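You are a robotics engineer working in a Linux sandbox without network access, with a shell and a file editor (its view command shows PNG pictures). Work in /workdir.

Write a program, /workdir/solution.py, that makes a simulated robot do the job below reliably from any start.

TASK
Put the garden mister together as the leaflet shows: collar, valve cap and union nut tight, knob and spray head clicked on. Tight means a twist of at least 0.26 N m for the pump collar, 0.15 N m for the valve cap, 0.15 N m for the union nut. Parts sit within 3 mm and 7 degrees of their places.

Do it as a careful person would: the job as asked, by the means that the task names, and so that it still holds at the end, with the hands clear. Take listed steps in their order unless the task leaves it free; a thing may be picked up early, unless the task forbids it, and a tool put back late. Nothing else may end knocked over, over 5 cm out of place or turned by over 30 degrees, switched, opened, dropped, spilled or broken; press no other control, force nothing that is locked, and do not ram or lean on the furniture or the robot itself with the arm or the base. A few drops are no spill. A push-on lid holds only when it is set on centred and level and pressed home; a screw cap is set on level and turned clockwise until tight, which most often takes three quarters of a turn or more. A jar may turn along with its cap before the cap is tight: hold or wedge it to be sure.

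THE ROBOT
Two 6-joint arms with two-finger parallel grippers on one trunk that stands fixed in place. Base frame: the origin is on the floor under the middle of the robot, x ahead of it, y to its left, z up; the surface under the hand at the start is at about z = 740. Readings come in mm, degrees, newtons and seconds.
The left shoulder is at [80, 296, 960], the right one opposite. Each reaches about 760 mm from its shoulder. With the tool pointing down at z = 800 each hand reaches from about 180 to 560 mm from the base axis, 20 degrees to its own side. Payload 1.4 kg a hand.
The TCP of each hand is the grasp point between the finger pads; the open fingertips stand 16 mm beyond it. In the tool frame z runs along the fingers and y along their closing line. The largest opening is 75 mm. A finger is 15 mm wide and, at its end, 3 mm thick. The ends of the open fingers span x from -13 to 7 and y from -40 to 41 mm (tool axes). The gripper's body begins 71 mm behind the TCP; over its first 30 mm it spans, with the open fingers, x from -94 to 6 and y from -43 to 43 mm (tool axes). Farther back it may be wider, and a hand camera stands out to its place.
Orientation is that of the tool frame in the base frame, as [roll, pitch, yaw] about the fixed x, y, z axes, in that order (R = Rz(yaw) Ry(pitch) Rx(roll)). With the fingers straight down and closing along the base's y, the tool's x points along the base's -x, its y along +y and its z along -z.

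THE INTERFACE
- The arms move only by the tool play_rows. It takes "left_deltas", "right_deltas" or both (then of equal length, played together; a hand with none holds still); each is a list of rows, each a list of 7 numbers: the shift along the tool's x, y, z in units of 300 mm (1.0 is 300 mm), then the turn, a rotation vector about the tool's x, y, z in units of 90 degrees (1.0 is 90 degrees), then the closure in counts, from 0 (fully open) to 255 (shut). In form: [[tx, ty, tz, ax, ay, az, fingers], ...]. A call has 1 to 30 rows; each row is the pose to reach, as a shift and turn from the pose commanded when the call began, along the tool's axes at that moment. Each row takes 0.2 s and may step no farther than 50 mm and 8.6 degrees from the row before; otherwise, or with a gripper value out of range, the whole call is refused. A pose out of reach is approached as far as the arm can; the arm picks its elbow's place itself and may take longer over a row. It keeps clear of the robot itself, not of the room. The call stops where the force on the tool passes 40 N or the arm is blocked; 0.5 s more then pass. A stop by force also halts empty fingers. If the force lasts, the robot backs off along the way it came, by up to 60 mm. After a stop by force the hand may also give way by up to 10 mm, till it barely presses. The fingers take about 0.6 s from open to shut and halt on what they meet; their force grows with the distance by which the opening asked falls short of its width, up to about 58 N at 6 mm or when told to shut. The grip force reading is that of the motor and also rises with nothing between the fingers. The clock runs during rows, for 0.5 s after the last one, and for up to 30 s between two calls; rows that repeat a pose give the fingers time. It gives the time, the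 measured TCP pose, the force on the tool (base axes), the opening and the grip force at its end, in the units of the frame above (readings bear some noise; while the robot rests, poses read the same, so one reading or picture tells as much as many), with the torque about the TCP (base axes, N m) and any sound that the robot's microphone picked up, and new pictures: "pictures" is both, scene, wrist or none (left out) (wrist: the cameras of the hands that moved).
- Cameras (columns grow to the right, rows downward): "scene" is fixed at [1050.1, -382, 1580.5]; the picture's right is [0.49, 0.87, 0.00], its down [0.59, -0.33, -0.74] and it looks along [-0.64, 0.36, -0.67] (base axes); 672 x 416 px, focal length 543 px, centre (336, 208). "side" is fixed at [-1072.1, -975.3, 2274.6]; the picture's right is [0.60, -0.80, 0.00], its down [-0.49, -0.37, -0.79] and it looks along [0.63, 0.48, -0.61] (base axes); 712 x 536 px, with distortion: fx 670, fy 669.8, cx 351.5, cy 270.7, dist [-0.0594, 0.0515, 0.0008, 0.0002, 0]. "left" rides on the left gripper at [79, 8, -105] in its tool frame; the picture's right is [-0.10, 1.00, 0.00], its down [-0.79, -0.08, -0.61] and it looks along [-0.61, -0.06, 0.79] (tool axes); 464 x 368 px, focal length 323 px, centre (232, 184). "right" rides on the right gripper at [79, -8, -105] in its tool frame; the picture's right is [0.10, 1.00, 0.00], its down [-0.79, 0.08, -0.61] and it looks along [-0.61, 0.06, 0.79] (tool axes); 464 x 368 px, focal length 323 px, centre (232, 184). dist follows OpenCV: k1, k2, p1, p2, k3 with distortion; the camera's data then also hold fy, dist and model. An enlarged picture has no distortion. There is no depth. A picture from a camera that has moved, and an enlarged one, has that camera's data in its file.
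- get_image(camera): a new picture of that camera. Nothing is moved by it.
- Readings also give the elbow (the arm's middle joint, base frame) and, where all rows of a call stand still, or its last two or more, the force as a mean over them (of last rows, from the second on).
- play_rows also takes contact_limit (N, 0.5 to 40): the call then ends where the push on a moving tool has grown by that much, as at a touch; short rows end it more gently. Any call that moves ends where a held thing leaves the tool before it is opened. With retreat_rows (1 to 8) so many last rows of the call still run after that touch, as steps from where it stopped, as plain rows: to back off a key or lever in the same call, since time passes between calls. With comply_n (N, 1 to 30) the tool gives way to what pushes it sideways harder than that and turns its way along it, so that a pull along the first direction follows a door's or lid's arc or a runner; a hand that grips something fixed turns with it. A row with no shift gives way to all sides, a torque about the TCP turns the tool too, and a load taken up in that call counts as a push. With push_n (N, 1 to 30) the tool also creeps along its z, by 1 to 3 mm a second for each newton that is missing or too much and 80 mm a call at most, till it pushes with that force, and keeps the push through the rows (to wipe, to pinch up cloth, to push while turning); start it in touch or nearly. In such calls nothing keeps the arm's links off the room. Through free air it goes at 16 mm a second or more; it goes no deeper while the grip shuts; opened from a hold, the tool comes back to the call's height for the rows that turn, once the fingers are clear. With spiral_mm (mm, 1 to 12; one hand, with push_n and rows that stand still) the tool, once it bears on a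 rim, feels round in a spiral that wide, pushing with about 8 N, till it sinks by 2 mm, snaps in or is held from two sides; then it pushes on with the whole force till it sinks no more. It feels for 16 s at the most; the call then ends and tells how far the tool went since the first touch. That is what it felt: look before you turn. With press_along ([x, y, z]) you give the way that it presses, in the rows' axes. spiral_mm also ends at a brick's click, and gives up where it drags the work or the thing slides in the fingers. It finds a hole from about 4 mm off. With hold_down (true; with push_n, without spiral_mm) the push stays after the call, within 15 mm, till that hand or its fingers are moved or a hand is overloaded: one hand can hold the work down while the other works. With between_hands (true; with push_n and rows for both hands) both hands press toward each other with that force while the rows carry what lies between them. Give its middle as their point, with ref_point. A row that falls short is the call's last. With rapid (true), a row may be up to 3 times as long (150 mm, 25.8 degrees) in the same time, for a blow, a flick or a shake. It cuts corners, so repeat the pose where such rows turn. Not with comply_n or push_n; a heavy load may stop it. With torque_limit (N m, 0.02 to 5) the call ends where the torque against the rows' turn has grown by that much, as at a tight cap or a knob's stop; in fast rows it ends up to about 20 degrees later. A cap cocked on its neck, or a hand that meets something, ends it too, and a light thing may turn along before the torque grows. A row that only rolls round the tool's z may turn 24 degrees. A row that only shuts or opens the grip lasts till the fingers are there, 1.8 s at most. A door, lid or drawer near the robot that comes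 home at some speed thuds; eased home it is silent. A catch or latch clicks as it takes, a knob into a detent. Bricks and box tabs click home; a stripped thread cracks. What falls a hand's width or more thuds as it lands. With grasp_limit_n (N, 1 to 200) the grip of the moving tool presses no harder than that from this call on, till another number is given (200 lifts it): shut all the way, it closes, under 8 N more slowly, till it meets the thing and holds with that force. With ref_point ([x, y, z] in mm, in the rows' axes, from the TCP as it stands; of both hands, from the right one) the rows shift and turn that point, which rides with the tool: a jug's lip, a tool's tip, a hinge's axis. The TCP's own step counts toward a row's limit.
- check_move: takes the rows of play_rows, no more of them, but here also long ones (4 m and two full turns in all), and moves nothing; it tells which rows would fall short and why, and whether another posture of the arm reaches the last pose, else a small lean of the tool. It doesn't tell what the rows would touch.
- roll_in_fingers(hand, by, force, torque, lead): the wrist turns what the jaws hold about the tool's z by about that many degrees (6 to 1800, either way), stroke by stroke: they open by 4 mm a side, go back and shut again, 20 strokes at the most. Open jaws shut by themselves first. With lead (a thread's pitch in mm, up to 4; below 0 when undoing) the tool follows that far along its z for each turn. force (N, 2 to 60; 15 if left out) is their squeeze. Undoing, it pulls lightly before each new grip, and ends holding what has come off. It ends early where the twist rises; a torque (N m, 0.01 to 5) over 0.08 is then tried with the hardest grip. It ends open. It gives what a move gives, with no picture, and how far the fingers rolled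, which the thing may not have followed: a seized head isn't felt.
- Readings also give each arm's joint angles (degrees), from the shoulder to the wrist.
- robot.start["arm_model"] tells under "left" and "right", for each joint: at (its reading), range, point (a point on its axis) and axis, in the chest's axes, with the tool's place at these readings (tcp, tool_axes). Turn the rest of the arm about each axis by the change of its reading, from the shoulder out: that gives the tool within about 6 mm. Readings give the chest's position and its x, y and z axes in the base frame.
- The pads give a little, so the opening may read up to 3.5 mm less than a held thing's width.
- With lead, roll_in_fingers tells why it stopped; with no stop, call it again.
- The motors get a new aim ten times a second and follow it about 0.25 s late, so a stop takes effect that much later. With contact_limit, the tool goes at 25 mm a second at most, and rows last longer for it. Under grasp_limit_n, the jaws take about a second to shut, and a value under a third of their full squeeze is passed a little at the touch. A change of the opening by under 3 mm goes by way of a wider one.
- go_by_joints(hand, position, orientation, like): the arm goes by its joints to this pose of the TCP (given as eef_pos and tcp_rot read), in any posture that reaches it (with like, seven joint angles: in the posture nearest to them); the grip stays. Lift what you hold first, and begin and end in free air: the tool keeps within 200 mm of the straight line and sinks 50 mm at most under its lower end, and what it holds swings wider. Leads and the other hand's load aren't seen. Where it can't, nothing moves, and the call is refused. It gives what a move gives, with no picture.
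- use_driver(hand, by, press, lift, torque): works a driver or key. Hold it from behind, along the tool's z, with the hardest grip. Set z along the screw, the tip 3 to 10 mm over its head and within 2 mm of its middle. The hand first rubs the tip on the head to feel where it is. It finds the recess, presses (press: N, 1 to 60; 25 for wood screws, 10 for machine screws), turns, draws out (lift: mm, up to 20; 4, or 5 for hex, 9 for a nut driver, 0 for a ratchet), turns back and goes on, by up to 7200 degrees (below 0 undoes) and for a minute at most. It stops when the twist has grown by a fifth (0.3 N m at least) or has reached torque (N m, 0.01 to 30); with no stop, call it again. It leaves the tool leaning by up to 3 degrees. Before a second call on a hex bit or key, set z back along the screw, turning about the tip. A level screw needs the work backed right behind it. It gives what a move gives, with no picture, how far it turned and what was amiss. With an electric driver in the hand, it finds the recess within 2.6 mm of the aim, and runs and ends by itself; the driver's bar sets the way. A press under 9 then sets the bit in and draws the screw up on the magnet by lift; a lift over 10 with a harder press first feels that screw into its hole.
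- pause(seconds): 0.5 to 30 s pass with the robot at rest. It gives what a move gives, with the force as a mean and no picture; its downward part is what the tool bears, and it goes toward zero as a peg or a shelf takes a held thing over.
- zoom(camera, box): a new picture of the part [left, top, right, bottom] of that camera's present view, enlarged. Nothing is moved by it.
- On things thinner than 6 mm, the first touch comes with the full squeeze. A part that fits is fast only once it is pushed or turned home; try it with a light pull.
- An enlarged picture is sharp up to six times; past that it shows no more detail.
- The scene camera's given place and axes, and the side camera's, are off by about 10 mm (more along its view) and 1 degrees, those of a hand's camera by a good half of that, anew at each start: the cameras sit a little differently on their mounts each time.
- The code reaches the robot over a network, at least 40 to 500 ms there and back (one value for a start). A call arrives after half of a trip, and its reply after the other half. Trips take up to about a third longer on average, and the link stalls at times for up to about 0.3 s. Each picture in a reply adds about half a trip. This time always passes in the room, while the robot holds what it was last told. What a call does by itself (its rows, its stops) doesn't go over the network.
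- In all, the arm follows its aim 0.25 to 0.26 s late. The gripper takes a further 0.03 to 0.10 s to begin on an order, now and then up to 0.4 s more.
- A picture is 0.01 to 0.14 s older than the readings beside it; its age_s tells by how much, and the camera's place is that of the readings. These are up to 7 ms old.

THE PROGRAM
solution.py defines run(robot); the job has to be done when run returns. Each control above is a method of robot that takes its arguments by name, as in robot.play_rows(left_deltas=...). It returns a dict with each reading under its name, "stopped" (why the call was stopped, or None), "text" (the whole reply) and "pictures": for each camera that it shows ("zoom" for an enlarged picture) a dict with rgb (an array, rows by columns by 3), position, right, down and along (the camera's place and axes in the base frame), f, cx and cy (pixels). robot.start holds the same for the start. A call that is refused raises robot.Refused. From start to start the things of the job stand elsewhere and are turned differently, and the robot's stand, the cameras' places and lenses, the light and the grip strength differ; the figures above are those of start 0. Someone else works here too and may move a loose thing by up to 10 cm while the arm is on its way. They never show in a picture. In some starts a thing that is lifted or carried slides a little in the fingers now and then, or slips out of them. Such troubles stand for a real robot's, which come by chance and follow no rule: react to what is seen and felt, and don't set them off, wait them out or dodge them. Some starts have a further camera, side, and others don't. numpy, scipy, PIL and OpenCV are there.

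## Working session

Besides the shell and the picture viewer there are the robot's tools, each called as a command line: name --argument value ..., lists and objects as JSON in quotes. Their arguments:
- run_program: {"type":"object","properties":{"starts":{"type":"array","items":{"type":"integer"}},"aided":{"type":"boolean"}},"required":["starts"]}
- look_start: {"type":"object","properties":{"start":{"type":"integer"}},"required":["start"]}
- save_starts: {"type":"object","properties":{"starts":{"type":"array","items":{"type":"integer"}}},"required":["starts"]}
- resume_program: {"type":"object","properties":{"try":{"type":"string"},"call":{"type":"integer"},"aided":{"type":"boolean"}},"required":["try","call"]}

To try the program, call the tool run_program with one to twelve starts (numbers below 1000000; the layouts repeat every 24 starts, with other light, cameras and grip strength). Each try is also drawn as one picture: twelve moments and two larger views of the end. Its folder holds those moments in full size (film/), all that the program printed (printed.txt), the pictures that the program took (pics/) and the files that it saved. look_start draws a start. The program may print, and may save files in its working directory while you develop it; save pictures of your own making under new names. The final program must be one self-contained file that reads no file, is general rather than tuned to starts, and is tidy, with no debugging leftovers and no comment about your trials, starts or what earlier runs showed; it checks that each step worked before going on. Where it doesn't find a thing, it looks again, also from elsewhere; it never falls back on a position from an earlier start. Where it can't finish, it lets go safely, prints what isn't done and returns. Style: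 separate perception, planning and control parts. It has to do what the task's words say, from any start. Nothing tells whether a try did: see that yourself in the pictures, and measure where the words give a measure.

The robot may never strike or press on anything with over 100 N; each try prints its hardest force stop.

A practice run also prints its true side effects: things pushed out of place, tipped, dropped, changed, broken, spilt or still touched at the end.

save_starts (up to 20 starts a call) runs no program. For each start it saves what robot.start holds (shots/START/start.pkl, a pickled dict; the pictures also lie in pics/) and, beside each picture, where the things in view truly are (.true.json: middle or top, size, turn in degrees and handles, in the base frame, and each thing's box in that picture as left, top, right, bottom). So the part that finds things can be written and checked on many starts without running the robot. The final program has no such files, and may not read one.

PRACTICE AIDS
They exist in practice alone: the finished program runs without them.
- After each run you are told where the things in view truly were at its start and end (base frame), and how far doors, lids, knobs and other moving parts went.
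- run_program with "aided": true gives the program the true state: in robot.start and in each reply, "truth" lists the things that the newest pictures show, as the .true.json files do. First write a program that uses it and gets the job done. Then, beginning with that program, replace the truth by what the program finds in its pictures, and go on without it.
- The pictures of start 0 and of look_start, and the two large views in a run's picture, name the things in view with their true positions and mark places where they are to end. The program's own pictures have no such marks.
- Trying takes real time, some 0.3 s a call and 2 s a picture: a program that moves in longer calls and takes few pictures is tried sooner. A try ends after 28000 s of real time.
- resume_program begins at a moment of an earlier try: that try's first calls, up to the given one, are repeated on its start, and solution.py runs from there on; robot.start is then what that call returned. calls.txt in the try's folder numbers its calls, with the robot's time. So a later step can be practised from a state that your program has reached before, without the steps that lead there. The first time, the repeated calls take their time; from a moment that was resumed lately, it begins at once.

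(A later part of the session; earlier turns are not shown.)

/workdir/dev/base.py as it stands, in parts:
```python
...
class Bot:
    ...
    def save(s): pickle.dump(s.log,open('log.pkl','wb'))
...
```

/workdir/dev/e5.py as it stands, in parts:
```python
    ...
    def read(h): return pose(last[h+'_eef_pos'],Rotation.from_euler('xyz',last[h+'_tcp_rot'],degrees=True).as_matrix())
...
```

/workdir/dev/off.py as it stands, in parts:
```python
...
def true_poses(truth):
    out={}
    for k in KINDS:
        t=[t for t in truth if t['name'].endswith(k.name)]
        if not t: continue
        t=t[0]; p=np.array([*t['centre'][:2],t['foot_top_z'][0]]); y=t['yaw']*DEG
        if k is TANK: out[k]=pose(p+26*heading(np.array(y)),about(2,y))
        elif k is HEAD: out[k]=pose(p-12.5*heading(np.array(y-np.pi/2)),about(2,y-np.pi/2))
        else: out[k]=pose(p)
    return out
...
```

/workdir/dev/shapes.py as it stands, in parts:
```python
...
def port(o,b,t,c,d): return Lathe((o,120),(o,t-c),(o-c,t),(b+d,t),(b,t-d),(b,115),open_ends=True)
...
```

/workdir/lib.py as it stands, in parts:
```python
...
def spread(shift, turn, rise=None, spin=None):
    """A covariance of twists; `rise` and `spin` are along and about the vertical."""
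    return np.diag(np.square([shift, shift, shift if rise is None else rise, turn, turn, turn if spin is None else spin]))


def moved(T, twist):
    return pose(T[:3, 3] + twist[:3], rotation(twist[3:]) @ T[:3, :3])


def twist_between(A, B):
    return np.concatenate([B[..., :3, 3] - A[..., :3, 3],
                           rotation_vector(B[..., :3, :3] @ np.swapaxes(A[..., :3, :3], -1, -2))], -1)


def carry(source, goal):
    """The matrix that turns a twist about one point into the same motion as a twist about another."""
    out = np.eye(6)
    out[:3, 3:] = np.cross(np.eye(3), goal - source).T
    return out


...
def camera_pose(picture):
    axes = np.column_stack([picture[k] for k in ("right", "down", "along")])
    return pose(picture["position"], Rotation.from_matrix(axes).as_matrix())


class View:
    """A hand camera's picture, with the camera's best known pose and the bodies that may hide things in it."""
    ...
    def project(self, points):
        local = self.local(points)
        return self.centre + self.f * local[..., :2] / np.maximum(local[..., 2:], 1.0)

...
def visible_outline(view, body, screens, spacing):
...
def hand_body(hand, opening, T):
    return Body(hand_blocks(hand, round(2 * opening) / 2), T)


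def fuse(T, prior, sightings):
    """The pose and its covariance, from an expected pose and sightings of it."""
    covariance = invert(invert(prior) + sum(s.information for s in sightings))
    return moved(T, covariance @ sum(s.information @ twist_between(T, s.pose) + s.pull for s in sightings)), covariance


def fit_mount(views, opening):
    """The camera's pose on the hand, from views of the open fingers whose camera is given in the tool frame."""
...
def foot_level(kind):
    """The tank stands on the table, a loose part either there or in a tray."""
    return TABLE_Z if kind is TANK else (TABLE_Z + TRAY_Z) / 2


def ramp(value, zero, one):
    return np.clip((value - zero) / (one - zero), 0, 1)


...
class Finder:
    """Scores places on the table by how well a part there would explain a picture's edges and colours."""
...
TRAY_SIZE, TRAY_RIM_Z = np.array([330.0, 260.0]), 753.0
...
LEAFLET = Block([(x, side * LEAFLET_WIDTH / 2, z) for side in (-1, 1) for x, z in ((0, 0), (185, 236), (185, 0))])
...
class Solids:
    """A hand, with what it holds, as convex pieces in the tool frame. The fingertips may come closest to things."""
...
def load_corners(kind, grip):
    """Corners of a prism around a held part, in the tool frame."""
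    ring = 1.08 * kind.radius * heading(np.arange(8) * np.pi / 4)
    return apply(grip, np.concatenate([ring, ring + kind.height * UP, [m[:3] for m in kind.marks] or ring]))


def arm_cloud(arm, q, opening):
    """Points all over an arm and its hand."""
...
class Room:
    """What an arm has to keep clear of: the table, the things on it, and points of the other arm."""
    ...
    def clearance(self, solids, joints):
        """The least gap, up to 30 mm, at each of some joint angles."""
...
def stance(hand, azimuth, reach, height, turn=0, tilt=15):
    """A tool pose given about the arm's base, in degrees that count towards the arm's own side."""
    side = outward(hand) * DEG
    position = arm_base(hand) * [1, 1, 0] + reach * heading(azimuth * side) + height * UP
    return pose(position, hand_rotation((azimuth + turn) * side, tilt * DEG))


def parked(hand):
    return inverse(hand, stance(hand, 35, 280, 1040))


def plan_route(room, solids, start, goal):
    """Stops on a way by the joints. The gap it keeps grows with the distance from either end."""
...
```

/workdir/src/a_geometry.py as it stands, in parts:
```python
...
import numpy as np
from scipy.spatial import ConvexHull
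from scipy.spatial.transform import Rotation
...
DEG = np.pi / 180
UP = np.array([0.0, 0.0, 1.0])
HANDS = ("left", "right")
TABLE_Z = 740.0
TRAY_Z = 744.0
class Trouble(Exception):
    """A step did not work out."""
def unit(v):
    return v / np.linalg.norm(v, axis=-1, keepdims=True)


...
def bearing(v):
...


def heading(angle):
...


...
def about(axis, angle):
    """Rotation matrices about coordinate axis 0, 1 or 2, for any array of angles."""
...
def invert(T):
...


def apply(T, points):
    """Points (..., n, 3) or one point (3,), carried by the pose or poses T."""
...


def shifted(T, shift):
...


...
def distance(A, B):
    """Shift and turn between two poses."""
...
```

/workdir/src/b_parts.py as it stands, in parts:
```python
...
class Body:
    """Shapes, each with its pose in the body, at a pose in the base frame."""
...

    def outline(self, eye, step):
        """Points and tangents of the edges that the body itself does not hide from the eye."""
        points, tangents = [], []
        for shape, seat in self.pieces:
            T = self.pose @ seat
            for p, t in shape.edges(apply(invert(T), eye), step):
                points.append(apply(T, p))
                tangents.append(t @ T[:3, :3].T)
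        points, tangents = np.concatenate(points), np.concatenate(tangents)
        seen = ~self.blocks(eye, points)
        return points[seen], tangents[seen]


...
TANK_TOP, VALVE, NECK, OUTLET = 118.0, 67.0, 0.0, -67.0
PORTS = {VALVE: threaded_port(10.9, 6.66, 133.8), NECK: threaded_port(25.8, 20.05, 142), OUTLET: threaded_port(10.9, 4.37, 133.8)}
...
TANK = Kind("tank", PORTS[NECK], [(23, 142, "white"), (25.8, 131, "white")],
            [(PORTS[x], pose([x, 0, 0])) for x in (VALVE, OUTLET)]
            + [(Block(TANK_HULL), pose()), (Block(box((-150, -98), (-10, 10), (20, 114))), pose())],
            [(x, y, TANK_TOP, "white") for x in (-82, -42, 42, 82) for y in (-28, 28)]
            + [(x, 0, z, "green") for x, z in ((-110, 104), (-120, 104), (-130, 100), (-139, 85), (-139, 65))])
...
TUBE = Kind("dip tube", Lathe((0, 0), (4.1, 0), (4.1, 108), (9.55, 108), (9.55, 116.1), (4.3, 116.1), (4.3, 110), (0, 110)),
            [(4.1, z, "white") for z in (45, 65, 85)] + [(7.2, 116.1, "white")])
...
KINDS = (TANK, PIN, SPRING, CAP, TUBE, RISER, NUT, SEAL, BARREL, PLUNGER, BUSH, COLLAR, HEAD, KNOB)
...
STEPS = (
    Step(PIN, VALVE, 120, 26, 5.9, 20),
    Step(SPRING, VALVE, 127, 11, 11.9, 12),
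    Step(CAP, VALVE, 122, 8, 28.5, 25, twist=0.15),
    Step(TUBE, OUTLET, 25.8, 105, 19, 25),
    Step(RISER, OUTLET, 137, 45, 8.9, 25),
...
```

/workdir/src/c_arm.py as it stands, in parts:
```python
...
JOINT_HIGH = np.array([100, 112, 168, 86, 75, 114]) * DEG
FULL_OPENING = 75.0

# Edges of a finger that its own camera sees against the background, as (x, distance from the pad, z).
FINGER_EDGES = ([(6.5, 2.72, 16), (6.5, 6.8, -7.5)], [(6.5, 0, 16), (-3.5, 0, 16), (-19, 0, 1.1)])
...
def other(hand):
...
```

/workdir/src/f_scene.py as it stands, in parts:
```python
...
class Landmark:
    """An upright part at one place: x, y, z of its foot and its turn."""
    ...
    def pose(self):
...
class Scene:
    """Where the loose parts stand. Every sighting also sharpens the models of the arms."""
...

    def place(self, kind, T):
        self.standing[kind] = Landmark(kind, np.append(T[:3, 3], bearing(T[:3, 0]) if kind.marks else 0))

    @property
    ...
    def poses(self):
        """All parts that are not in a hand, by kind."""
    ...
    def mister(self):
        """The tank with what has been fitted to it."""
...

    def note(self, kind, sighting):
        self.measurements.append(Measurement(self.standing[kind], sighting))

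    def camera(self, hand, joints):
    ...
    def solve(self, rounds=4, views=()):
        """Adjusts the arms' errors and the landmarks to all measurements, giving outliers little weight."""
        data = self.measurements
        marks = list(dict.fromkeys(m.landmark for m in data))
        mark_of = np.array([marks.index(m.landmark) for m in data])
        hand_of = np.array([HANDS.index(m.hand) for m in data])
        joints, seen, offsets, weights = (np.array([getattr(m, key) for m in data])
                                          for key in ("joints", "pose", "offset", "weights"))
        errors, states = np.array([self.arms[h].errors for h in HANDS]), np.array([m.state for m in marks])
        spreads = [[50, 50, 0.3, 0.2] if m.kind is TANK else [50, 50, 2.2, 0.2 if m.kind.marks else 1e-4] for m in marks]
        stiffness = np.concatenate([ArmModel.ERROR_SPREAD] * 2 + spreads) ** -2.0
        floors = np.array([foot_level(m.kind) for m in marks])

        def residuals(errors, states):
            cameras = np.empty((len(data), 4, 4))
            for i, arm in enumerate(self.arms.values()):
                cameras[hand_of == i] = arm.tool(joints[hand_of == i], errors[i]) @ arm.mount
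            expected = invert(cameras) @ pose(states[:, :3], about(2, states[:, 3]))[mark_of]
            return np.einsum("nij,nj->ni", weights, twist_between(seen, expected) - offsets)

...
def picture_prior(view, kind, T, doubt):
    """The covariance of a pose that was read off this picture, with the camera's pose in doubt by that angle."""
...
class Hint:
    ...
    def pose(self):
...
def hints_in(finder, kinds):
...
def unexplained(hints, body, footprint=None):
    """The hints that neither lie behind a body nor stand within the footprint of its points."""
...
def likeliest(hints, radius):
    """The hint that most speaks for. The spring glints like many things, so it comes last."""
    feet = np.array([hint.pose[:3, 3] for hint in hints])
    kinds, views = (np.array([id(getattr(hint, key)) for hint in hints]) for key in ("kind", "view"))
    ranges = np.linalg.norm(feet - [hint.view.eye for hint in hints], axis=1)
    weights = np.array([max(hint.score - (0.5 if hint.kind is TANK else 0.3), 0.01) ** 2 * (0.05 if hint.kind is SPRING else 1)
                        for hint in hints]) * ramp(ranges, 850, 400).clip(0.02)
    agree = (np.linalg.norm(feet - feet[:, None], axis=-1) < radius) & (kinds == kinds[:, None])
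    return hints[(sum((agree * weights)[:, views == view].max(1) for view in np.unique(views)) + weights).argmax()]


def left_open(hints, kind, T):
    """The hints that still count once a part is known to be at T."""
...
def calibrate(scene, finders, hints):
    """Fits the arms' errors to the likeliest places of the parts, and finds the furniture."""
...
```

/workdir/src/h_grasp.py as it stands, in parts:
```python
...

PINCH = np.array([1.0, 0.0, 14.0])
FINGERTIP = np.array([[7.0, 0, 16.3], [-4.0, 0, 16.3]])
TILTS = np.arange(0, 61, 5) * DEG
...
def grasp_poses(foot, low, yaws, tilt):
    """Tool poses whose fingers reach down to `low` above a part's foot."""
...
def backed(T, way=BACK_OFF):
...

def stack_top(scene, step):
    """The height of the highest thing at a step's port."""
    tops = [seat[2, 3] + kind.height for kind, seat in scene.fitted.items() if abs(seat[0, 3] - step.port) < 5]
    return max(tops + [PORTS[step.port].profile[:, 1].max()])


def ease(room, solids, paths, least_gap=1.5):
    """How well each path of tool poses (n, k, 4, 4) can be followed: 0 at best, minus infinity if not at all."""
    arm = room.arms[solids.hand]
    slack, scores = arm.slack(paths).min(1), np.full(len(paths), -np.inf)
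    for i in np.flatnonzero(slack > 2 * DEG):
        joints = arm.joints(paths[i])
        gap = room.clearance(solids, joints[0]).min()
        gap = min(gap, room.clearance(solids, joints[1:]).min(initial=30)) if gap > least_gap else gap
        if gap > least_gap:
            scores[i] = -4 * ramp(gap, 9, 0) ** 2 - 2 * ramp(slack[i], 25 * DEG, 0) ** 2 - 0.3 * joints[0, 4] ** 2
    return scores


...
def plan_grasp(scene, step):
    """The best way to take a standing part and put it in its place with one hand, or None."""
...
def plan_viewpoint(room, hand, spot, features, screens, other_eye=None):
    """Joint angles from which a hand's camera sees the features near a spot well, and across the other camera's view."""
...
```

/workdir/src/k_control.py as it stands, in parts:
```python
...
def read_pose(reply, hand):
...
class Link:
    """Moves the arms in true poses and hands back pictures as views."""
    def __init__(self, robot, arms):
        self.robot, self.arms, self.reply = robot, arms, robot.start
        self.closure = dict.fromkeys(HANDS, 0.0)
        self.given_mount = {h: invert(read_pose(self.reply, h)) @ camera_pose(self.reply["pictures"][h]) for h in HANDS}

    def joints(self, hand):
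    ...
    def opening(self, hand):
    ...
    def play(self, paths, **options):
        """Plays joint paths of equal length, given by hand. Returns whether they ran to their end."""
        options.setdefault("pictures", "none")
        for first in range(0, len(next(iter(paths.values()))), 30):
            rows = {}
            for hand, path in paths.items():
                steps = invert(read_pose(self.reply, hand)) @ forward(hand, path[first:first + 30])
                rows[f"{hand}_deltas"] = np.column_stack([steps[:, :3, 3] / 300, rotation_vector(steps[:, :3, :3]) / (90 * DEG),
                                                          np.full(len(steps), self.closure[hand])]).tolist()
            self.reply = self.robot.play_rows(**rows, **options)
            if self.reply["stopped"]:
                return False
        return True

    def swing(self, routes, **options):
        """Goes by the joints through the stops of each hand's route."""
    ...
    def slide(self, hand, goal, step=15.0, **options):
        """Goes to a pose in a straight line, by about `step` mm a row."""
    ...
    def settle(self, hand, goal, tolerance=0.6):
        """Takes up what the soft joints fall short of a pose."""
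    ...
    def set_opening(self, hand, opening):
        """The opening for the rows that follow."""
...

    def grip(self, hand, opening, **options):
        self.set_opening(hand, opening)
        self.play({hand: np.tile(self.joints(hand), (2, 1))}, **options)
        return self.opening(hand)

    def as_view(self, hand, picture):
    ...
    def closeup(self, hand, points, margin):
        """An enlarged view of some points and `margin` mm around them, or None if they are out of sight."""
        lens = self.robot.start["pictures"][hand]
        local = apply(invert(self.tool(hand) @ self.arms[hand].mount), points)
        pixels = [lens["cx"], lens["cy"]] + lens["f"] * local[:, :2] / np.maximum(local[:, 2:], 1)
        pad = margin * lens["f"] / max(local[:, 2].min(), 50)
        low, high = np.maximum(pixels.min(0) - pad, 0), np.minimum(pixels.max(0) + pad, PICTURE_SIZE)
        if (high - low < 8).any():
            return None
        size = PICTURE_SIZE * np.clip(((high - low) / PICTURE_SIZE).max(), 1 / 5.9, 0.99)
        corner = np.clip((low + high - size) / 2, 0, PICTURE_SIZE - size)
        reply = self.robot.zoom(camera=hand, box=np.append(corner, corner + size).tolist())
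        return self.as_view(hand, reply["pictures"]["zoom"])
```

```bash
cd /workdir && python3 - <<'E'
s=open('src/f_scene.py').read()
s=s.replace('''    def place(self, kind, T):
        self.standing[kind] = Landmark(kind, np.append(T[:3, 3], bearing(T[:3, 0]) if kind.marks else 0))
''','''    def floor(self, point):
        """The height of the table or tray under a point."""
        return TRAY_Z if any((abs(apply(invert(T), point[:3])[:2]) < TRAY_SIZE / 2).all() for T in self.trays) else TABLE_Z

    def place(self, kind, T):
        self.standing[kind] = Landmark(kind, np.append(T[:3, 3], bearing(T[:3, 0]) if kind.marks else 0))
''')
s=s.replace('''        spreads = [[50, 50, 0.3, 0.2] if m.kind is TANK else [50, 50, 2.2, 0.2 if m.kind.marks else 1e-4] for m in marks]
''','''        spreads = [[50, 50, 0.6 if self.trays or m.kind is TANK else 2.2, 0.2 if m.kind.marks else 1e-4] for m in marks]
''').replace("floors = np.array([foot_level(m.kind) for m in marks])","floors = np.array([self.floor(m.state) if self.trays else foot_level(m.kind) for m in marks])")
s=s.replace("* ramp(ranges, 850, 400).clip(0.02)","* ramp(ranges, 850, 200).clip(0.02)")
s+='''class Alignment:
    """How a held part truly lies to a spot on the mister.

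    The unknowns are three twists: of the holding arm and of the watching arm about the spot, and of the part in the
    fingers about its foot. Each camera ties the held part to the mister across its line of sight.
    """

    def __init__(self, hand, spot, kind, grip):
        self.hand, self.spot, self.kind, self.first_grip = hand, spot, kind, grip
        to_part = np.kron(np.eye(2), grip[:3, :3].T) @ carry(PINCH, grip[:3, 3])
        in_fingers = to_part @ np.diag(np.square([2, 0.4, 2, 0.7 * DEG, 3 * DEG, 0.7 * DEG])) @ to_part.T
        in_fingers[5, 5] += (3 * DEG if kind.marks else 0) ** 2
        self.prior = block_diag(*[spread(3.5, 0.4 * DEG, 2, 1.2 * DEG)] * 2, in_fingers)
        self.state, self.covariance, self.evidence = np.zeros(18), self.prior, {}

    def motion(self, twist):
        return moved(pose(self.spot), twist) @ pose(-self.spot)

    @property
    def grip(self):
        return self.first_grip @ moved(pose(), self.state[12:])

    def part(self, tool):
        """Where the held part is when the arm's model has the tool at that pose."""
        return self.motion(self.state[:6]) @ tool @ self.grip

    def tool_for(self, T):
        """The opposite: the tool pose that brings the held part to T."""
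        return invert(self.motion(self.state[:6])) @ T @ invert(self.grip)

    def seen_by(self, hand):
        """What carries a true pose to where that hand's camera sees it."""
        return invert(self.motion(self.state[:6] if hand == self.hand else self.state[6:12]))

    def take_in(self, label, view, mister, tool):
        """Sights the mister and the held part in a view; a later view with the same label replaces it.

        Returns whether each of the two was seen.
        """
        found = []
        for of_part in (False, True):
            bodies = [Body(body.pieces, self.seen_by(view.hand) @ body.pose) for body in (mister, self.kind.body(self.part(tool)))]
            T, effect = tool @ self.grip, np.zeros((6, 18))
            effect[:, :12] = np.kron([[-1, 0] if view.hand == self.hand else [0, -1]], np.eye(6))
            if of_part:
                effect[:, :6] += np.eye(6)
                effect[:, 12:] = carry(T[:3, 3], self.spot) @ np.kron(np.eye(2), T[:3, :3])
            body = bodies.pop(of_part).about(self.spot)
            seen = sight(view, body, 1.5 * effect @ self.covariance @ effect.T + spread(0.8, 0.3 * DEG), bodies)
            found.append(seen is not None and seen.quality > 0.38)
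            self.evidence.pop((label, view.hand, of_part), None)
            if found[-1]:
                covariance, ray = invert(seen.information + invert(spread(100, 1))), self.spot - view.eye
                twist = effect @ self.state + twist_between(body.pose, seen.pose) + covariance @ seen.pull
                covariance = covariance + spread(0.12 + 70 / view.f, 0.4 * DEG) + block_diag(np.outer(ray, ray) * 1e-4, 0, 0, 0)
                self.evidence[label, view.hand, of_part] = effect.T @ invert(covariance) @ np.column_stack([effect, twist])
            total = sum(self.evidence.values(), np.zeros((18, 19)))
            self.covariance = invert(invert(self.prior) + total[:, :18])
            self.state = self.covariance @ total[:, 18]
        return found


'''
open('src/f_scene.py','w').write(s)
s=open('src/a_geometry.py').read()
s=s.replace("from scipy.spatial import ConvexHull","from scipy.linalg import block_diag\nfrom scipy.spatial import ConvexHull")
open('src/a_geometry.py','w').write(s)
s=open('src/b_parts.py').read()
s=s.replace('''    def outline(self, eye, step):''','''    def about(self, point):
        """The same body with its origin at a point."""
        return Body([(shape, pose(-point) @ self.pose @ seat) for shape, seat in self.pieces], pose(point))

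    def outline(self, eye, step):''')
open('src/b_parts.py','w').write(s)
s=open('src/h_grasp.py').read()
s=s.replace("PINCH = np.array([1.0, 0.0, 14.0])\n","")
open('src/h_grasp.py','w').write(s)
s=open('src/c_arm.py').read()
s=s.replace("FULL_OPENING = 75.0\n","FULL_OPENING = 75.0\nPINCH = np.array([1.0, 0.0, 14.0])  # the point of the tool that the axis of a held part runs through\n")
open('src/c_arm.py','w').write(s)
s=open('src/k_control.py').read()
s=s.replace('''        lens = self.robot.start["pictures"][hand]
''','''        lens = self.first_pictures[hand]
''').replace('''        self.given_mount = {h: invert(read_pose(self.reply, h)) @ camera_pose(self.reply["pictures"][h]) for h in HANDS}
''','''        self.first_pictures = {hand: self.reply["pictures"][hand] for hand in HANDS}
        self.given_mount = {h: invert(read_pose(self.reply, h)) @ camera_pose(self.first_pictures[h]) for h in HANDS}
''')
open('src/k_control.py','w').write(s)
E
cat > src/l_look.py <<'E'
# ======================================================================================
# Control: moving about and looking for things
# ======================================================================================

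# Stances (azimuth, reach, height, turn) from which the two hand cameras cover the table between them.
SURVEY = ((30, 200, 960, -30), (30, 260, 1000, -55), (15, 380, 960, -30), (0, 440, 1000, -30), (0, 320, 960, -55),
          (0, 380, 960, 80), (15, 440, 1000, 0))
FURTHER_VIEWS = ((-15, 440, 960, -55), (45, 320, 1000, -80), (0, 200, 1000, 30), (0, 440, 1000, 0), (-30, 330, 1000, -20),
                 (0, 210, 950, -60), (35, 330, 960, 20))


class Mover:
    """Takes the arms from place to place along planned routes."""

    def __init__(self, link, scene):
        self.link, self.scene = link, scene
        self.loads = dict.fromkeys(HANDS)

    def cloud(self, hand, joints=None):
        return arm_cloud(self.scene.arms[hand], self.link.joints(hand) if joints is None else joints, self.link.opening(hand))

    def room(self, hand, without=()):
        return Room(self.scene, without, self.cloud(other(hand)))

    def travel(self, hand, goal):
        """Goes to joint angles; the other arm makes way if it has to."""
        if abs(goal - self.link.joints(hand)).max() < 0.7 * DEG:
            return
        load = self.loads[hand] and load_corners(*self.loads[hand])
        solids = Solids(hand, max(self.link.opening(hand), self.link.wanted_opening(hand)), load)
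        if not self.loads[other(hand)] and np.any(goal != parked(hand)):
            way = np.linspace(self.link.joints(hand), goal, 8)
            if (self.room(hand).clearance(solids, way) < Room(self.scene).clearance(solids, way)).any():
                self.park(other(hand))
        if not self.link.swing({hand: plan_route(self.room(hand), solids, self.link.joints(hand), goal)}):
            raise Trouble(f"the {hand} arm was stopped on its way")

    def park(self, hand):
        self.travel(hand, parked(hand))


class Observer:
    """Looks for the parts and keeps the scene up to date."""

    def __init__(self, link, scene, mover):
        self.link, self.scene, self.mover = link, scene, mover

    def survey(self):
        link, scene, finders = self.link, self.scene, []
        for place in SURVEY:
            if not link.swing({hand: [scene.arms[hand].joints(stance(hand, *place))] for hand in HANDS}):
                raise Trouble("an arm was stopped while looking around")
            for hand in HANDS:
                picture = link.view(hand).picture
                if place is SURVEY[0]:
                    views = [View(p, hand, None, link.given_mount[hand]) for p in (picture, link.first_pictures[hand])]
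                    scene.arms[hand].mount = fit_mount(views, link.opening(hand))
                    link.set_opening(hand, 3)
                finders.append(Finder(link.as_view(hand, picture)))
        hints = [hint for finder in finders for hint in hints_in(finder, KINDS)]
        calibrate(scene, finders, hints)
        missing = self.confirm(unexplained(hints, Body([(LEAFLET, pose())], scene.leaflet)), KINDS)
        for kind in missing:
            scene.forget(kind)
        scene.solve()
        self.search(missing)
        if TUBE in scene.standing:
            scene.tube_holder = scene.standing[TUBE].pose

    def inspect(self, hand, kind, T, prior):
        """A good sighting of a part near T in an enlarged picture, or None."""
        points = kind.cloud[kind.cloud[:, 2] > TANK_TOP + 1] if kind is TANK else kind.cloud
        view = self.link.closeup(hand, apply(T, points), 4 + 2 * np.sqrt(prior[0, 0]))
        screens = [k.body(U) for k, U in self.scene.poses().items() if k is not kind and (k is TANK or k in self.scene.fitted)]
        seen = view and sight(view, Body(self.scene.mister().pieces, T) if kind is TANK and self.scene.fitted else kind.body(T),
                              prior, [] if kind is TANK else screens)
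        return seen if seen and seen.quality > 0.45 and seen.share > 0.3 else None

    def confirm(self, hints, kinds):
        """Takes a close look at the likeliest hints and places the parts that bear it. Returns the other kinds."""
        scene, tries = self.scene, dict.fromkeys(kinds, 0)
        for kind, T in scene.poses().items():
            hints = hints if kind in kinds else left_open(hints, kind, T)
        while hints := [hint for hint in hints if tries.get(hint.kind, 9) < 4 and hint.score > 0.33]:
            hint = likeliest(hints, 15)
            kind, hand = hint.kind, hint.view.hand
            self.mover.travel(hand, hint.view.joints)
            seen = self.inspect(hand, kind, hint.pose, picture_prior(hint.view, kind, hint.pose, 1 * DEG))
            hints.remove(hint)
            tries[kind] += 1
            if seen and seen.share > 0.55:
                if kind not in scene.standing or distance(scene.standing[kind].pose, hint.pose)[0] > 15:
                    scene.place(kind, hint.pose)
                scene.note(kind, seen)
                hints = left_open(hints, kind, scene.standing[kind].pose)
                del tries[kind]
        return list(tries)

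    def search_from_here(self, hand, kinds):
        hints = hints_in(Finder(self.link.view(hand)), kinds)
        missing = self.confirm(unexplained(hints, Body([(LEAFLET, pose())], self.scene.leaflet)), kinds)
        self.scene.solve()
        return missing

    def search(self, kinds, near=None):
        """Looks for parts from one stance after another, first from those that face a place where they may be."""
        arms = self.scene.arms
        stances = [(hand, arms[hand].joints(stance(hand, *place))) for place in FURTHER_VIEWS + SURVEY for hand in HANDS]
        if near is not None:
            def off_view(hand, joints):
                local = apply(invert(self.scene.camera(hand, joints)), near)
                return np.linalg.norm(unit(local) - [0, -0.3, 0.95]) + np.linalg.norm(local) / 600
            stances.sort(key=lambda s: off_view(*s))
        for hand, joints in stances:
            if kinds and not self.mover.loads[hand]:
                self.link.set_opening(hand, 3)
                self.mover.travel(hand, joints)
                kinds = self.search_from_here(hand, kinds)
        return kinds


E
python3 - <<'E'
s=open('/workdir/src/f_scene.py').read()
s=s.replace('''    def note(self''','''    def forget(self, kind):
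        """Drops a part from the map, with the measurements that may not have been of it."""
        mark = self.standing.pop(kind, None)
        self.measurements = [m for m in self.measurements if m.landmark is not mark]

    def note(self''',1)
open('/workdir/src/f_scene.py','w').write(s)
s=open('/workdir/src/k_control.py').read()
s=s.replace('''    def grip(self''','''    def wanted_opening(self, hand):
        return FULL_OPENING * (1 - self.closure[hand] / 255)

    def grip(self''',1)
open('/workdir/src/k_control.py','w').write(s)
E
cat > src/m_skills.py <<'E'
# ======================================================================================
# Control: taking a part and fitting it
# ======================================================================================


class Fitter:
    def __init__(self, robot):
        self.scene = Scene()
        self.link = Link(robot, self.scene.arms)
        self.mover = Mover(self.link, self.scene)
        self.observer = Observer(self.link, self.scene, self.mover)

    def pick(self, step, grasp):
        """Takes a standing part. Returns the pose in which it stood."""
        link, scene, kind, hand = self.link, self.scene, step.kind, grasp.hand
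        T = scene.standing[kind].pose
        T[2, 3] = scene.floor(T[:3, 3])
        link.set_opening(hand, grasp.opening)
        self.mover.travel(hand, scene.arms[hand].joints(backed(grasp_poses(T[:3, 3], grasp.low, grasp.pick_yaw, grasp.tilt))))
        prior = spread(3.5, 0.5 * DEG, 1.2, 4 * DEG if kind.marks else 1e-3)
        seen = self.observer.inspect(hand, kind, T, prior)
        if not seen:
            raise Trouble(f"the {kind.name} is not where it was")
        scene.note(kind, seen)
        T = fuse(T, prior, [seen])[0]
        foot = apply(T, grasp.low * UP) - grasp.low * UP
        T = pose(foot, about(2, bearing(T[:3, 0])))
        tool = grasp_poses(foot, grasp.low, grasp.pick_yaw, grasp.tilt)
        link.slide(hand, backed(tool, 12))
        link.slide(hand, tool, step=6)
        link.settle(hand, tool)
        width = link.grip(hand, 0, grasp_limit_n=step.squeeze)
        if not step.width - 5 < width < step.width + 3:
            raise Trouble(f"the fingers did not close on the {kind.name}")
        grip = invert(link.tool(hand)) @ T
        grip[1, 3] -= apply(grip, grasp.low * UP)[1]
        self.mover.loads[hand] = kind, grip
        del scene.standing[kind]
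        link.slide(hand, shifted(link.tool(hand), (45 if kind is TUBE else 30) * UP), step=10)
        scene.solve()
        return T

    def watch(self, helper, step, hand, tool_poses):
        """Brings the free hand's camera to where it sees the held part meet the mister."""
        scene, (kind, grip) = self.scene, self.mover.loads[hand]
        spot = apply(scene.tank, [step.port, 0, stack_top(scene, step)])
        mouth = apply(scene.tank, scene.top_ring(step.port))
        held = kind.body(tool_poses[0] @ grip)
        foot = apply(held.pose, kind.cloud[kind.cloud[:, 2] < 12][::3])
        other_arm = np.concatenate([self.mover.cloud(hand, q) for q in scene.arms[hand].joints(np.array(tool_poses))])
        screens = [scene.mister(), held, hand_body(hand, step.width, tool_poses[0])]
        eye = (tool_poses[0] @ scene.arms[hand].mount)[:3, 3]
        joints = plan_viewpoint(Room(scene, (), other_arm), helper, spot, [mouth, foot], screens, eye)
        if joints is not None:
            self.link.set_opening(helper, 3)
            self.mover.travel(helper, joints)
        return joints is not None

    def look_at_fit(self, alignment, step, hands, label):
        link, scene, kind = self.link, self.scene, step.kind
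        found = []
        for hand in hands:
            tool = link.tool(alignment.hand)
            if label == "wide":
                points = np.concatenate([apply(scene.tank, TANK.cloud[TANK.cloud[:, 2] > TANK_TOP + 1]),
                                         apply(alignment.part(tool), kind.cloud)])
            else:
                ring = apply(scene.tank, scene.top_ring(step.port))
                points = np.concatenate([ring, ring - 16 * UP, apply(alignment.part(tool), kind.cloud[kind.cloud[:, 2] < 28])])
            view = link.closeup(hand, apply(alignment.seen_by(hand), points), 6)
            found.append(alignment.take_in(label, view, scene.mister(), tool) if view else [False, False])
        return np.array(found)

    def align(self, step, hand, rot):
        """Brings the held part to just above its place, as both cameras see it."""
        link, scene, (kind, grip) = self.link, self.scene, self.mover.loads[hand]
        top = stack_top(scene, step)

        def above(height):
            return pose(apply(scene.tank, [step.port, 0, height]), rot)

        tools = [above(height) @ invert(grip) for height in (top + 8, top + 25, step.seat)]
        self.mover.travel(hand, scene.arms[hand].joints(tools[1]))
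        hands = [hand, other(hand)] if self.watch(other(hand), step, hand, tools + [backed(tools[2])]) else [hand]
        alignment = Alignment(hand, above(top)[:3, 3], kind, grip)
        if not self.look_at_fit(alignment, step, hands, "wide").any(0).all():
            raise Trouble(f"the {kind.name} and the tank do not show as expected")
        for _ in range(3):
            goal = alignment.tool_for(above(top + 5))
            link.slide(hand, goal, step=8)
            link.settle(hand, goal)
            self.look_at_fit(alignment, step, hands, "close")
            shift, turn = distance(goal @ alignment.grip, alignment.tool_for(above(top + 5)) @ alignment.grip)
            if shift < 1.2 and turn < 1.5 * DEG:
                break
        self.mover.loads[hand] = kind, alignment.grip
        return alignment, above


E
python3 - <<'E'
s=open('/workdir/src/f_scene.py').read()
s=s.replace('''    def forget(self''','''    def top_ring(self, port):
        """Points, in the tank's axes, just around the top of what stands at a port."""
        shapes = [(kind.shape, seat[2, 3]) for kind, seat in self.fitted.items() if abs(seat[0, 3] - port) < 5]
        rims = np.concatenate([shape.profile + [0, height] for shape, height in shapes + [(PORTS[port], 0)]])
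        top = rims[:, 1].max()
        return [port, 0, top + 0.5] + rims[rims[:, 1] > top - 2, 0].max() * heading(np.arange(12) * np.pi / 6)

    def forget(self''',1)
open('/workdir/src/f_scene.py','w').write(s)
s=open('/workdir/src/h_grasp.py').read()
a=s.index('def stack_top'); b=s.index('def ease')
s=s[:a]+'''def stack_top(scene, step):
    """The height of the highest thing at a step's port."""
    return scene.top_ring(step.port)[0, 2] - 0.5


'''+s[b:]
open('/workdir/src/h_grasp.py','w').write(s)
E
cat > dev/h.py <<'E'

# ---------------- dev harness ----------------
import pickle, sys, time, os, io, traceback
np.set_printoptions(suppress=True, linewidth=200, precision=1)
G = globals(); LOG = open('log.txt', 'w'); OV = []
def log(*a):
    print(f'[{D.n}]', *a, file=LOG, flush=True)
class D: n = 0; robot = None; truth = {}; fit = None; pics = 0
class Spy:
    def __init__(s, r): s.r = r; s.start = r.start; s.Refused = r.Refused
    def __getattr__(s, name):
        f = getattr(s.r, name)
        def g(**k):
            D.n += 1; r = f(**k)
            for t in r.get('truth') or []: D.truth[t['name']] = t
            extra = [l for l in r['text'].split('\n') if not any(l.startswith(p) for p in ('left_', 'right_', 'clock', 'chest', 'pics', 'truth'))]
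            if name == 'play_rows' and (r['stopped'] or any(w in r['text'] for w in ('reach', 'sound', 'heard', 'body'))): log('  !!', r['stopped'], ' | '.join(extra)[:300])
            return r
        return g
def _names():
    out = {id(k): ('kind', i) for i, k in enumerate(KINDS)}; out.update({id(k): ('step', i) for i, k in enumerate(STEPS)})
    out.update({id(v): ('g', n) for n, v in G.items() if isinstance(v, type) and v.__module__ == Scene.__module__}); return out
class Pk(pickle.Pickler):
    def persistent_id(s, o):
        if o is D.robot: return ('robot', 0)
        return s.names.get(id(o))
class Up(pickle.Unpickler):
    def persistent_load(s, p): return D.robot if p[0] == 'robot' else KINDS[p[1]] if p[0] == 'kind' else STEPS[p[1]] if p[0] == 'step' else G[p[1]]
def checkpoint(tag, *extra):
    b = io.BytesIO(); p = Pk(b); p.names = _names(); p.dump((D.n, D.fit, extra)); open(f'ck_{tag}.pkl', 'wb').write(b.getvalue()); log('checkpoint', tag)
def restore(path):
    D.n, D.fit, extra = Up(open(path, 'rb')).load(); return extra
def tru(kind):
    t = [t for n, t in D.truth.items() if n.endswith(kind.name)]
    return t and (t[0]['centre'], t[0]['foot_top_z'], t[0]['yaw'], t[0]['tilt'])
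def overlay(view, bodies, text):
    im = (255 * (np.clip(view.image, 0, 255) / 255.) ** 0.7).astype(np.uint8)
    for b, scr, col in bodies:
        for u in view.project(visible_outline(view, b, scr, 5)[0]): cv2.circle(im, tuple(int(x) for x in np.round(u)), 1, col, -1)
    im = np.ascontiguousarray(im[::-1, ::-1]); cv2.putText(im, text, (2, 16), 0, .55, (0, 0, 0), 3); cv2.putText(im, text, (2, 16), 0, .55, (255, 255, 0), 1)
    os.makedirs('ov', exist_ok=True); D.pics += 1; cv2.imwrite(f'ov/{D.n:04d}_{D.pics % 10}.jpg', im[..., ::-1])
def _wrap(cls, name):
    def deco(f):
        old = getattr(cls, name); setattr(cls, name, lambda *a, **k: f(old, *a, **k))
    return deco
_sight = sight; LAST = []
def sight(view, body, prior, screens=()):
    s = _sight(view, body, prior, screens); LAST.append((view, body, screens, s)); del LAST[:-4]; return s
def draw_last(n, text):
    L = LAST[-n:]
    if not L: return
    q = ' '.join(f'{s.quality:.2f}/{s.share:.1f}' if s else 'none' for *_, s in L)
    overlay(L[0][0], [(Body(b.pieces, s.pose if s else b.pose), scr, c) for (v, b, scr, s), c in zip(L, ((0, 255, 0), (255, 0, 255)))], f'{D.n} {text} {q}'); return q
@_wrap(Observer, 'inspect')
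def _(old, s, hand, kind, T, prior):
    LAST.clear(); r = old(s, hand, kind, T, prior); log('inspect', hand, kind.name, T[:3, 3], draw_last(1, kind.name), twist_between(T, r.pose)[:3] if r else 'REJECT'); return r
@_wrap(Alignment, 'take_in')
def _(old, s, label, view, mister, tool):
    r = old(s, label, view, mister, tool); k = np.tile([1, 1, 1, 1 / DEG, 1 / DEG, 1 / DEG], 3); x = s.state * k
    log(' align', label, view.hand, draw_last(2, label), x[:6], x[6:12], x[12:]); return r
def feel(hand, tag=''):
    r = D.fit.link.reply; log('  feel', tag, 'F', np.array(r[hand + '_force']), 'M', np.round(r[hand + '_wrist_torque'], 2).tolist(), 'w', r[hand + '_width'], 'g', r[hand + '_grasp_force'])
def begin(robot, ck=None):
    D.robot = Spy(robot)
    for t in robot.start.get('truth') or []: D.truth[t['name']] = t
    if ck: return restore(ck)
    D.fit = Fitter(D.robot); return ()
def guarded(f):
    def run(robot):
        try: f(robot)
        except Exception: log(traceback.format_exc()); print(traceback.format_exc()[-600:])
    return run
E
cat > dev/x1.py <<'E'
@guarded
def run(robot):
    begin(robot); f=D.fit; f.observer.survey(); link,scene=f.link,f.scene
    for k,m in scene.standing.items(): log(k.name,m.state,tru(k))
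    checkpoint('survey')
    for st in STEPS[:2]:
        g=plan_grasp(scene,st); log(st.kind.name,g); h=g.hand
        T=f.pick(st,g); feel(h,'lifted')
        al,above=f.align(st,h,about(2,g.place_yaw-g.pick_yaw)@T[:3,:3]); checkpoint(st.kind.name.split()[-1]+'_al',al,g,T)
        top=stack_top(scene,st); feel(h,'hover')
        for z in np.arange(top-2,st.seat-7,-4):
            ok=link.slide(h,al.tool_for(above(z)),step=3,contact_limit=12); p=apply(invert(scene.tank),al.part(link.tool(h))[:3,3]); feel(h,f'{z:.0f} {p}')
            if not ok: break
        link.grip(h,st.width+9); link.slide(h,backed(link.tool(h))); link.view(other(h)); log('truth',tru(st.kind),tru(TANK))
        f.mover.loads[h]=None; scene.fitted[st.kind]=st.place(tru(st.kind)[1][0]-740)
        f.observer.inspect(other(h),TANK,scene.tank,spread(3,.5*DEG))
        checkpoint(st.kind.name.split()[-1])
E
./build.sh dev/h.py dev/x1.py
```

```text
(no output)
```

run_program --starts '[0]' --aided true

```text
start 0: the program ran to its end; ended at 185 s after 79 calls; force stops 0; side effects: none; picture: runs/011_start0/film.png
truly, at the start (base frame, mm): garden mister tank middle [437.0, 165.0, 811.0], turned 14.0 degrees; neck seal middle [398.0, 380.0, 748.0], turned -152.0 degrees; pump barrel middle [611.0, 451.0, 794.0], turned -40.0 degrees; pump plunger middle [537.0, 342.0, 811.0], turned -30.0 degrees; guide bush middle [649.0, 89.0, 752.0], turned -76.0 degrees; valve pin middle [339.0, -218.0, 763.0], turned -21.0 degrees; valve spring middle [337.0, -287.0, 754.0], turned -162.0 degrees; dip tube middle [575.0, -157.0, 802.0], turned -88.0 degrees; riser pipe middle [519.0, -6.0, 777.0], turned -99.0 degrees; pump collar middle [368.0, 455.0, 759.0], turned -85.0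 degrees; pump knob middle [404.0, 289.0, 759.0], turned -97.0 degrees; valve cap middle [364.0, 27.0, 751.0], turned -81.0 degrees; union nut middle [506.0, -314.0, 757.0], turned 148.0 degrees; spray head middle [460.0, -218.0, 759.0], turned 119.0 degrees; parts tray middle [477.0, 408.0, 746.0], turned -85.0 degrees; parts tray middle [478.0, -231.0, 757.0], turned -88.0 degrees
truly, at the end (base frame, mm): garden mister tank middle [437.0, 165.0, 811.0], turned 14.0 degrees; neck seal middle [398.0, 380.0, 748.0], turned -152.0 degrees; pump barrel middle [611.0, 451.0, 794.0], turned -40.0 degrees; pump plunger middle [537.0, 342.0, 811.0], turned -30.0 degrees; guide bush middle [649.0, 89.0, 752.0], turned -76.0 degrees; valve pin middle [528.0, 187.0, 875.0], turned 26.0 degrees; valve spring middle [337.0, -287.0, 754.0], turned -162.0 degrees; dip tube middle [575.0, -157.0, 802.0], turned -88.0 degrees; riser pipe middle [519.0, -6.0, 777.0], turned -99.0 degrees; pump collar middle [368.0, 455.0, 759.0], turned -85.0 degrees; pump knob middle [404.0, 289.0, 759.0], turned -97.0 degrees; valve cap middle [364.0, 27.0, 751.0], turned -81.0 degrees; union nut middle [506.0, -314.0, 757.0], turned 148.0 degrees; spray head middle [460.0, -218.0, 759.0], turned 119.0 degrees; parts tray middle [478.0, -231.0, 757.0], turned -88.0 degrees
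Traceback (most recent call last):
  File "solution.py", line 1805, in run
    try: f(robot)
         ~^^^^^^^
  File "solution.py", line 1815, in run
    T=f.pick(st,g); feel(h,'lifted')
  File "solution.py", line 1659, in pick
    raise Trouble(f"the {kind.name} is not where it was")
<run_path>.Trouble: the valve spring is not where it was
```

```bash
cd /workdir && cat runs/011_start0/log.txt | cut -c1-230 | head -90; wc -l lib.py; cat tmp/mont.py; ls runs/011_start0/ov | tail -9
```

```text
[23] inspect left neck seal [399.1 384.4 742. ] 0.57/1.0 [ 0.1 -2.4  3.8]
[25] inspect right spray head [ 455.9 -223.8  742. ] 0.74/1.0 [-4.  -0.5  4.9]
[26] inspect right union nut [ 514.1 -314.4  742. ] 0.68/1.0 [-4.1  1.1  4.8]
[28] inspect left pump barrel [611.6 456.5 742. ] 0.79/1.0 [-0.3  0.2  2.7]
[30] inspect left pump plunger [541.  346.3 742. ] 0.75/1.0 [-3.4 -2.   2.2]
[32] inspect left pump knob [405.8 291.  742. ] 0.85/1.0 [-1.1  1.4  2.7]
[34] inspect right dip tube [ 582.4 -154.2  742. ] 0.66/1.0 [-1.7 -2.8  2.9]
[36] inspect right valve cap [366.4  27.2 742. ] 0.80/1.0 [-1.9 -1.9  1.2]
[38] inspect right valve pin [ 343.4 -217.2  742. ] 0.80/1.0 [-0.4 -4.7  7.1]
[40] inspect left tank [464.3 174.3 740. ] 0.66/0.8 [-0.1  1.3  2.6]
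[42] inspect right guide bush [646.3  84.9 742. ] 0.79/1.0 [ 4.9  1.4 -0.4]
[44] inspect left pump collar [368.6 458.5 742. ] 0.64/1.0 [-0.7  0.5  3.3]
[46] inspect left riser pipe [520.7   1.6 742. ] 0.80/1.0 [ 2.  -4.4 -2.5]
[48] inspect right valve spring [ 342.1 -287.3  742. ] 0.51/1.0 [-2.8 -3.6  6.8]
[48] neck seal [398.  381.4 744.    0. ] ([398.0, 380.0, 748.0], [744.0, 753.0], -152.0, 0)
[48] spray head [ 452.  -223.4  744.     0.5] ([460.0, -218.0, 759.0], [744.0, 774.0], 119.0, 0)
[48] union nut [ 510.2 -313.3  743.9    0. ] ([506.0, -314.0, 757.0], [744.0, 769.0], 148.0, 0)
[48] pump barrel [611.1 454.4 744.   -0. ] ([611.0, 451.0, 794.0], [744.0, 844.0], -40.0, 0)
[48] pump plunger [537.3 344.3 743.9   0. ] ([537.0, 342.0, 811.0], [744.0, 879.0], -30.0, 0)
[48] pump knob [404.2 291.  744.    0. ] ([404.0, 289.0, 759.0], [744.0, 774.0], -97.0, 0)
[48] dip tube [ 578.8 -155.5  743.9    0. ] ([575.0, -157.0, 802.0], [744.0, 861.0], -88.0, 0)
[48] valve cap [365.6  28.3 739.9   0. ] ([364.0, 27.0, 751.0], [740.0, 761.0], -81.0, 0)
[48] valve pin [ 342.8 -218.6  744.2    0. ] ([339.0, -218.0, 763.0], [744.0, 782.0], -21.0, 0)
[48] tank [463.3 173.7 740.1   0.2] ([437.0, 165.0, 811.0], [740.0, 882.0], 14.0, 0)
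[48] guide bush [649.6  88.6 740.    0. ] ([649.0, 89.0, 752.0], [740.0, 764.0], -76.0, 0)
[48] pump collar [368. 457. 744.   0.] ([368.0, 455.0, 759.0], [744.0, 774.0], -85.0, 0)
[48] riser pipe [520.9  -4.1 740.   -0. ] ([519.0, -6.0, 777.0], [740.0, 814.0], -99.0, 0)
[48] valve spring [ 339.7 -288.3  744.1    0. ] ([337.0, -287.0, 754.0], [744.0, 764.0], -162.0, 0)
[48] checkpoint survey
[48] valve pin Grasp(hand='left', tilt=np.float64(0.5235987755982988), low=26, opening=21.9, pick_yaw=np.float64(-1.0471975511965976), place_yaw=np.float64(-0.17453292519943295), score=np.float64(-1.0000339114817816))
[50] inspect left valve pin [ 342.8 -218.6  744. ] 0.74/1.0 [-0.9 -1.8  2.7]
[57]   feel lifted F [ 0.2 -1.5  0.4] M [0.02, 0.02, 0.02] w 4.8 g 19.2
[60]  align wide left 0.58/0.4 0.80/0.7 [-1.   1.6 -1.3 -0.1  0.2  0.2] [0. 0. 0. 0. 0. 0.] [ 0.4 -1.3  0.3  1.4  0.9 -0. ]
[61]  align wide right 0.63/1.0 0.57/0.7 [-2.8  2.1  0.4 -0.1  0.1  0.1] [-3.2  1.2 -3.1 -0.1  0.1  0.4] [-0.3  0.1  1.6  0.5  0.4 -0. ]
[66]  align close left 0.65/0.3 0.62/0.7 [-2.   2.1 -0.3 -0.1  0.2  0.2] [-3.1  1.3 -3.2 -0.1  0.1  0.4] [-0.6  0.8  2.1  0.3  0.2 -0. ]
[67]  align close right 0.68/0.3 0.61/0.7 [-2.   2.1 -0.4 -0.2  0.2  0.2] [-3.1  1.9 -3.6 -0.2  0.2  0.6] [-0.6  0.8  2.1  0.1  0.3 -0. ]
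[67] checkpoint pin_al
[67]   feel hover F [ 0.8 -0.1 -0.2] M [0.0, -0.03, 0.0] w 4.8 g 19.5
[68]   feel 132 [ 67.3   0.2 133.6] F [1.1 0.  0.7] M [-0.05, 0.03, 0.01] w 4.8 g 19.5
[69]   feel 128 [ 66.4  -0.5 128.9] F [0.6 0.1 0.7] M [-0.04, 0.05, -0.02] w 4.8 g 19.1
[70]   feel 124 [ 68.4   1.  123. ] F [-0.4 -0.1  0.1] M [0.0, 0.02, 0.0] w 4.8 g 19.2
[71]   feel 120 [ 67.2   1.1 119.5] F [-1.6  0.8  1. ] M [0.05, 0.03, 0.0] w 4.8 g 19.9
[72]   feel 116 [ 67.    0.9 116.9] F [-0.4  0.3  0.5] M [0.04, 0.01, 0.03] w 4.8 g 19.3
[75] truth ([528.0, 187.0, 875.0], [856.0, 894.0], 26.0, 0) ([437.0, 165.0, 811.0], [740.0, 882.0], 14.0, 0)
[76] inspect right tank [463.2 174.2 740.1] 0.65/1.0 [ 1.6 -4.2  5.1]
[76] checkpoint pin
[76] valve spring Grasp(hand='left', tilt=np.float64(0.7853981633974483), low=11, opening=27.9, pick_yaw=np.float64(-0.6981317007977318), place_yaw=np.float64(-0.3490658503988659), score=np.float64(-4.443511367592042))
[78]   !! None left hand out of reach, approached as far as the arm can: row 20 (row 20: the arm would meet the robot's body; short by 6.0 mm and 0.0 degrees) | left joints allow a turn about the tool's z of: [80.0, 0.0]
[79] inspect left valve spring [ 339.2 -288.5  744. ] 0.44/1.0 REJECT
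[79] Traceback (most recent call last):
  File "solution.py", line 1805, in run
    try: f(robot)
         ~^^^^^^^
  File "solution.py", line 1815, in run
    T=f.pick(st,g); feel(h,'lifted')
  File "solution.py", line 1659, in pick
    raise Trouble(f"the {kind.name} is not where it was")
<run_path>.Trouble: the valve spring is not where it was

1735 lib.py
import sys
from PIL import Image, ImageDraw
def mont(files,out,cols,scale=1.0,label=True):
    ims=[Image.open(f).convert('RGB') for f in files]
    if scale!=1: ims=[i.resize((int(i.width*scale),int(i.height*scale)),Image.LANCZOS) for i in ims]
    W=max(i.width for i in ims);H=max(i.height for i in ims)
    rows=(len(ims)+cols-1)//cols
    m=Image.new('RGB',(W*cols,H*rows))
    for k,i in enumerate(ims):
        if label: ImageDraw.Draw(i).text((2,2),files[k].split('/')[-1][:-4],fill=(255,255,0))
        m.paste(i,((k%cols)*W,(k//cols)*H))
    m.save(out)
if __name__=='__main__':
    mont(sys.argv[4:],sys.argv[1],int(sys.argv[2]),float(sys.argv[3]))
0046_3.jpg
0048_4.jpg
0050_5.jpg
0060_6.jpg
0061_7.jpg
0066_8.jpg
0067_9.jpg
0076_0.jpg
0079_1.jpg
```

```bash
cd /workdir && rm -f tmp/v.png; python3 tmp/mont.py tmp/v.png 4 1 runs/011_start0/ov/00{50,60,61,66,67,76,79}*.jpg start0/pics/000_side.png && python3 - <<'E'
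from PIL import Image
import glob
fs=[glob.glob(f'/workdir/runs/011_start0/ov/00{n}*')[0] for n in (50,60,61,66,67,76,79)]
m=Image.new('RGB',(464*4,368*2))
for i,f in enumerate(fs): m.paste(Image.open(f),(464*(i%4),368*(i//4)))
m.paste(Image.open('/workdir/start0/pics/000_side.png').crop((150,60,614,428)),(464*3,368)); m.save('/workdir/tmp/v.png')
E
```

```text
(no output)
```

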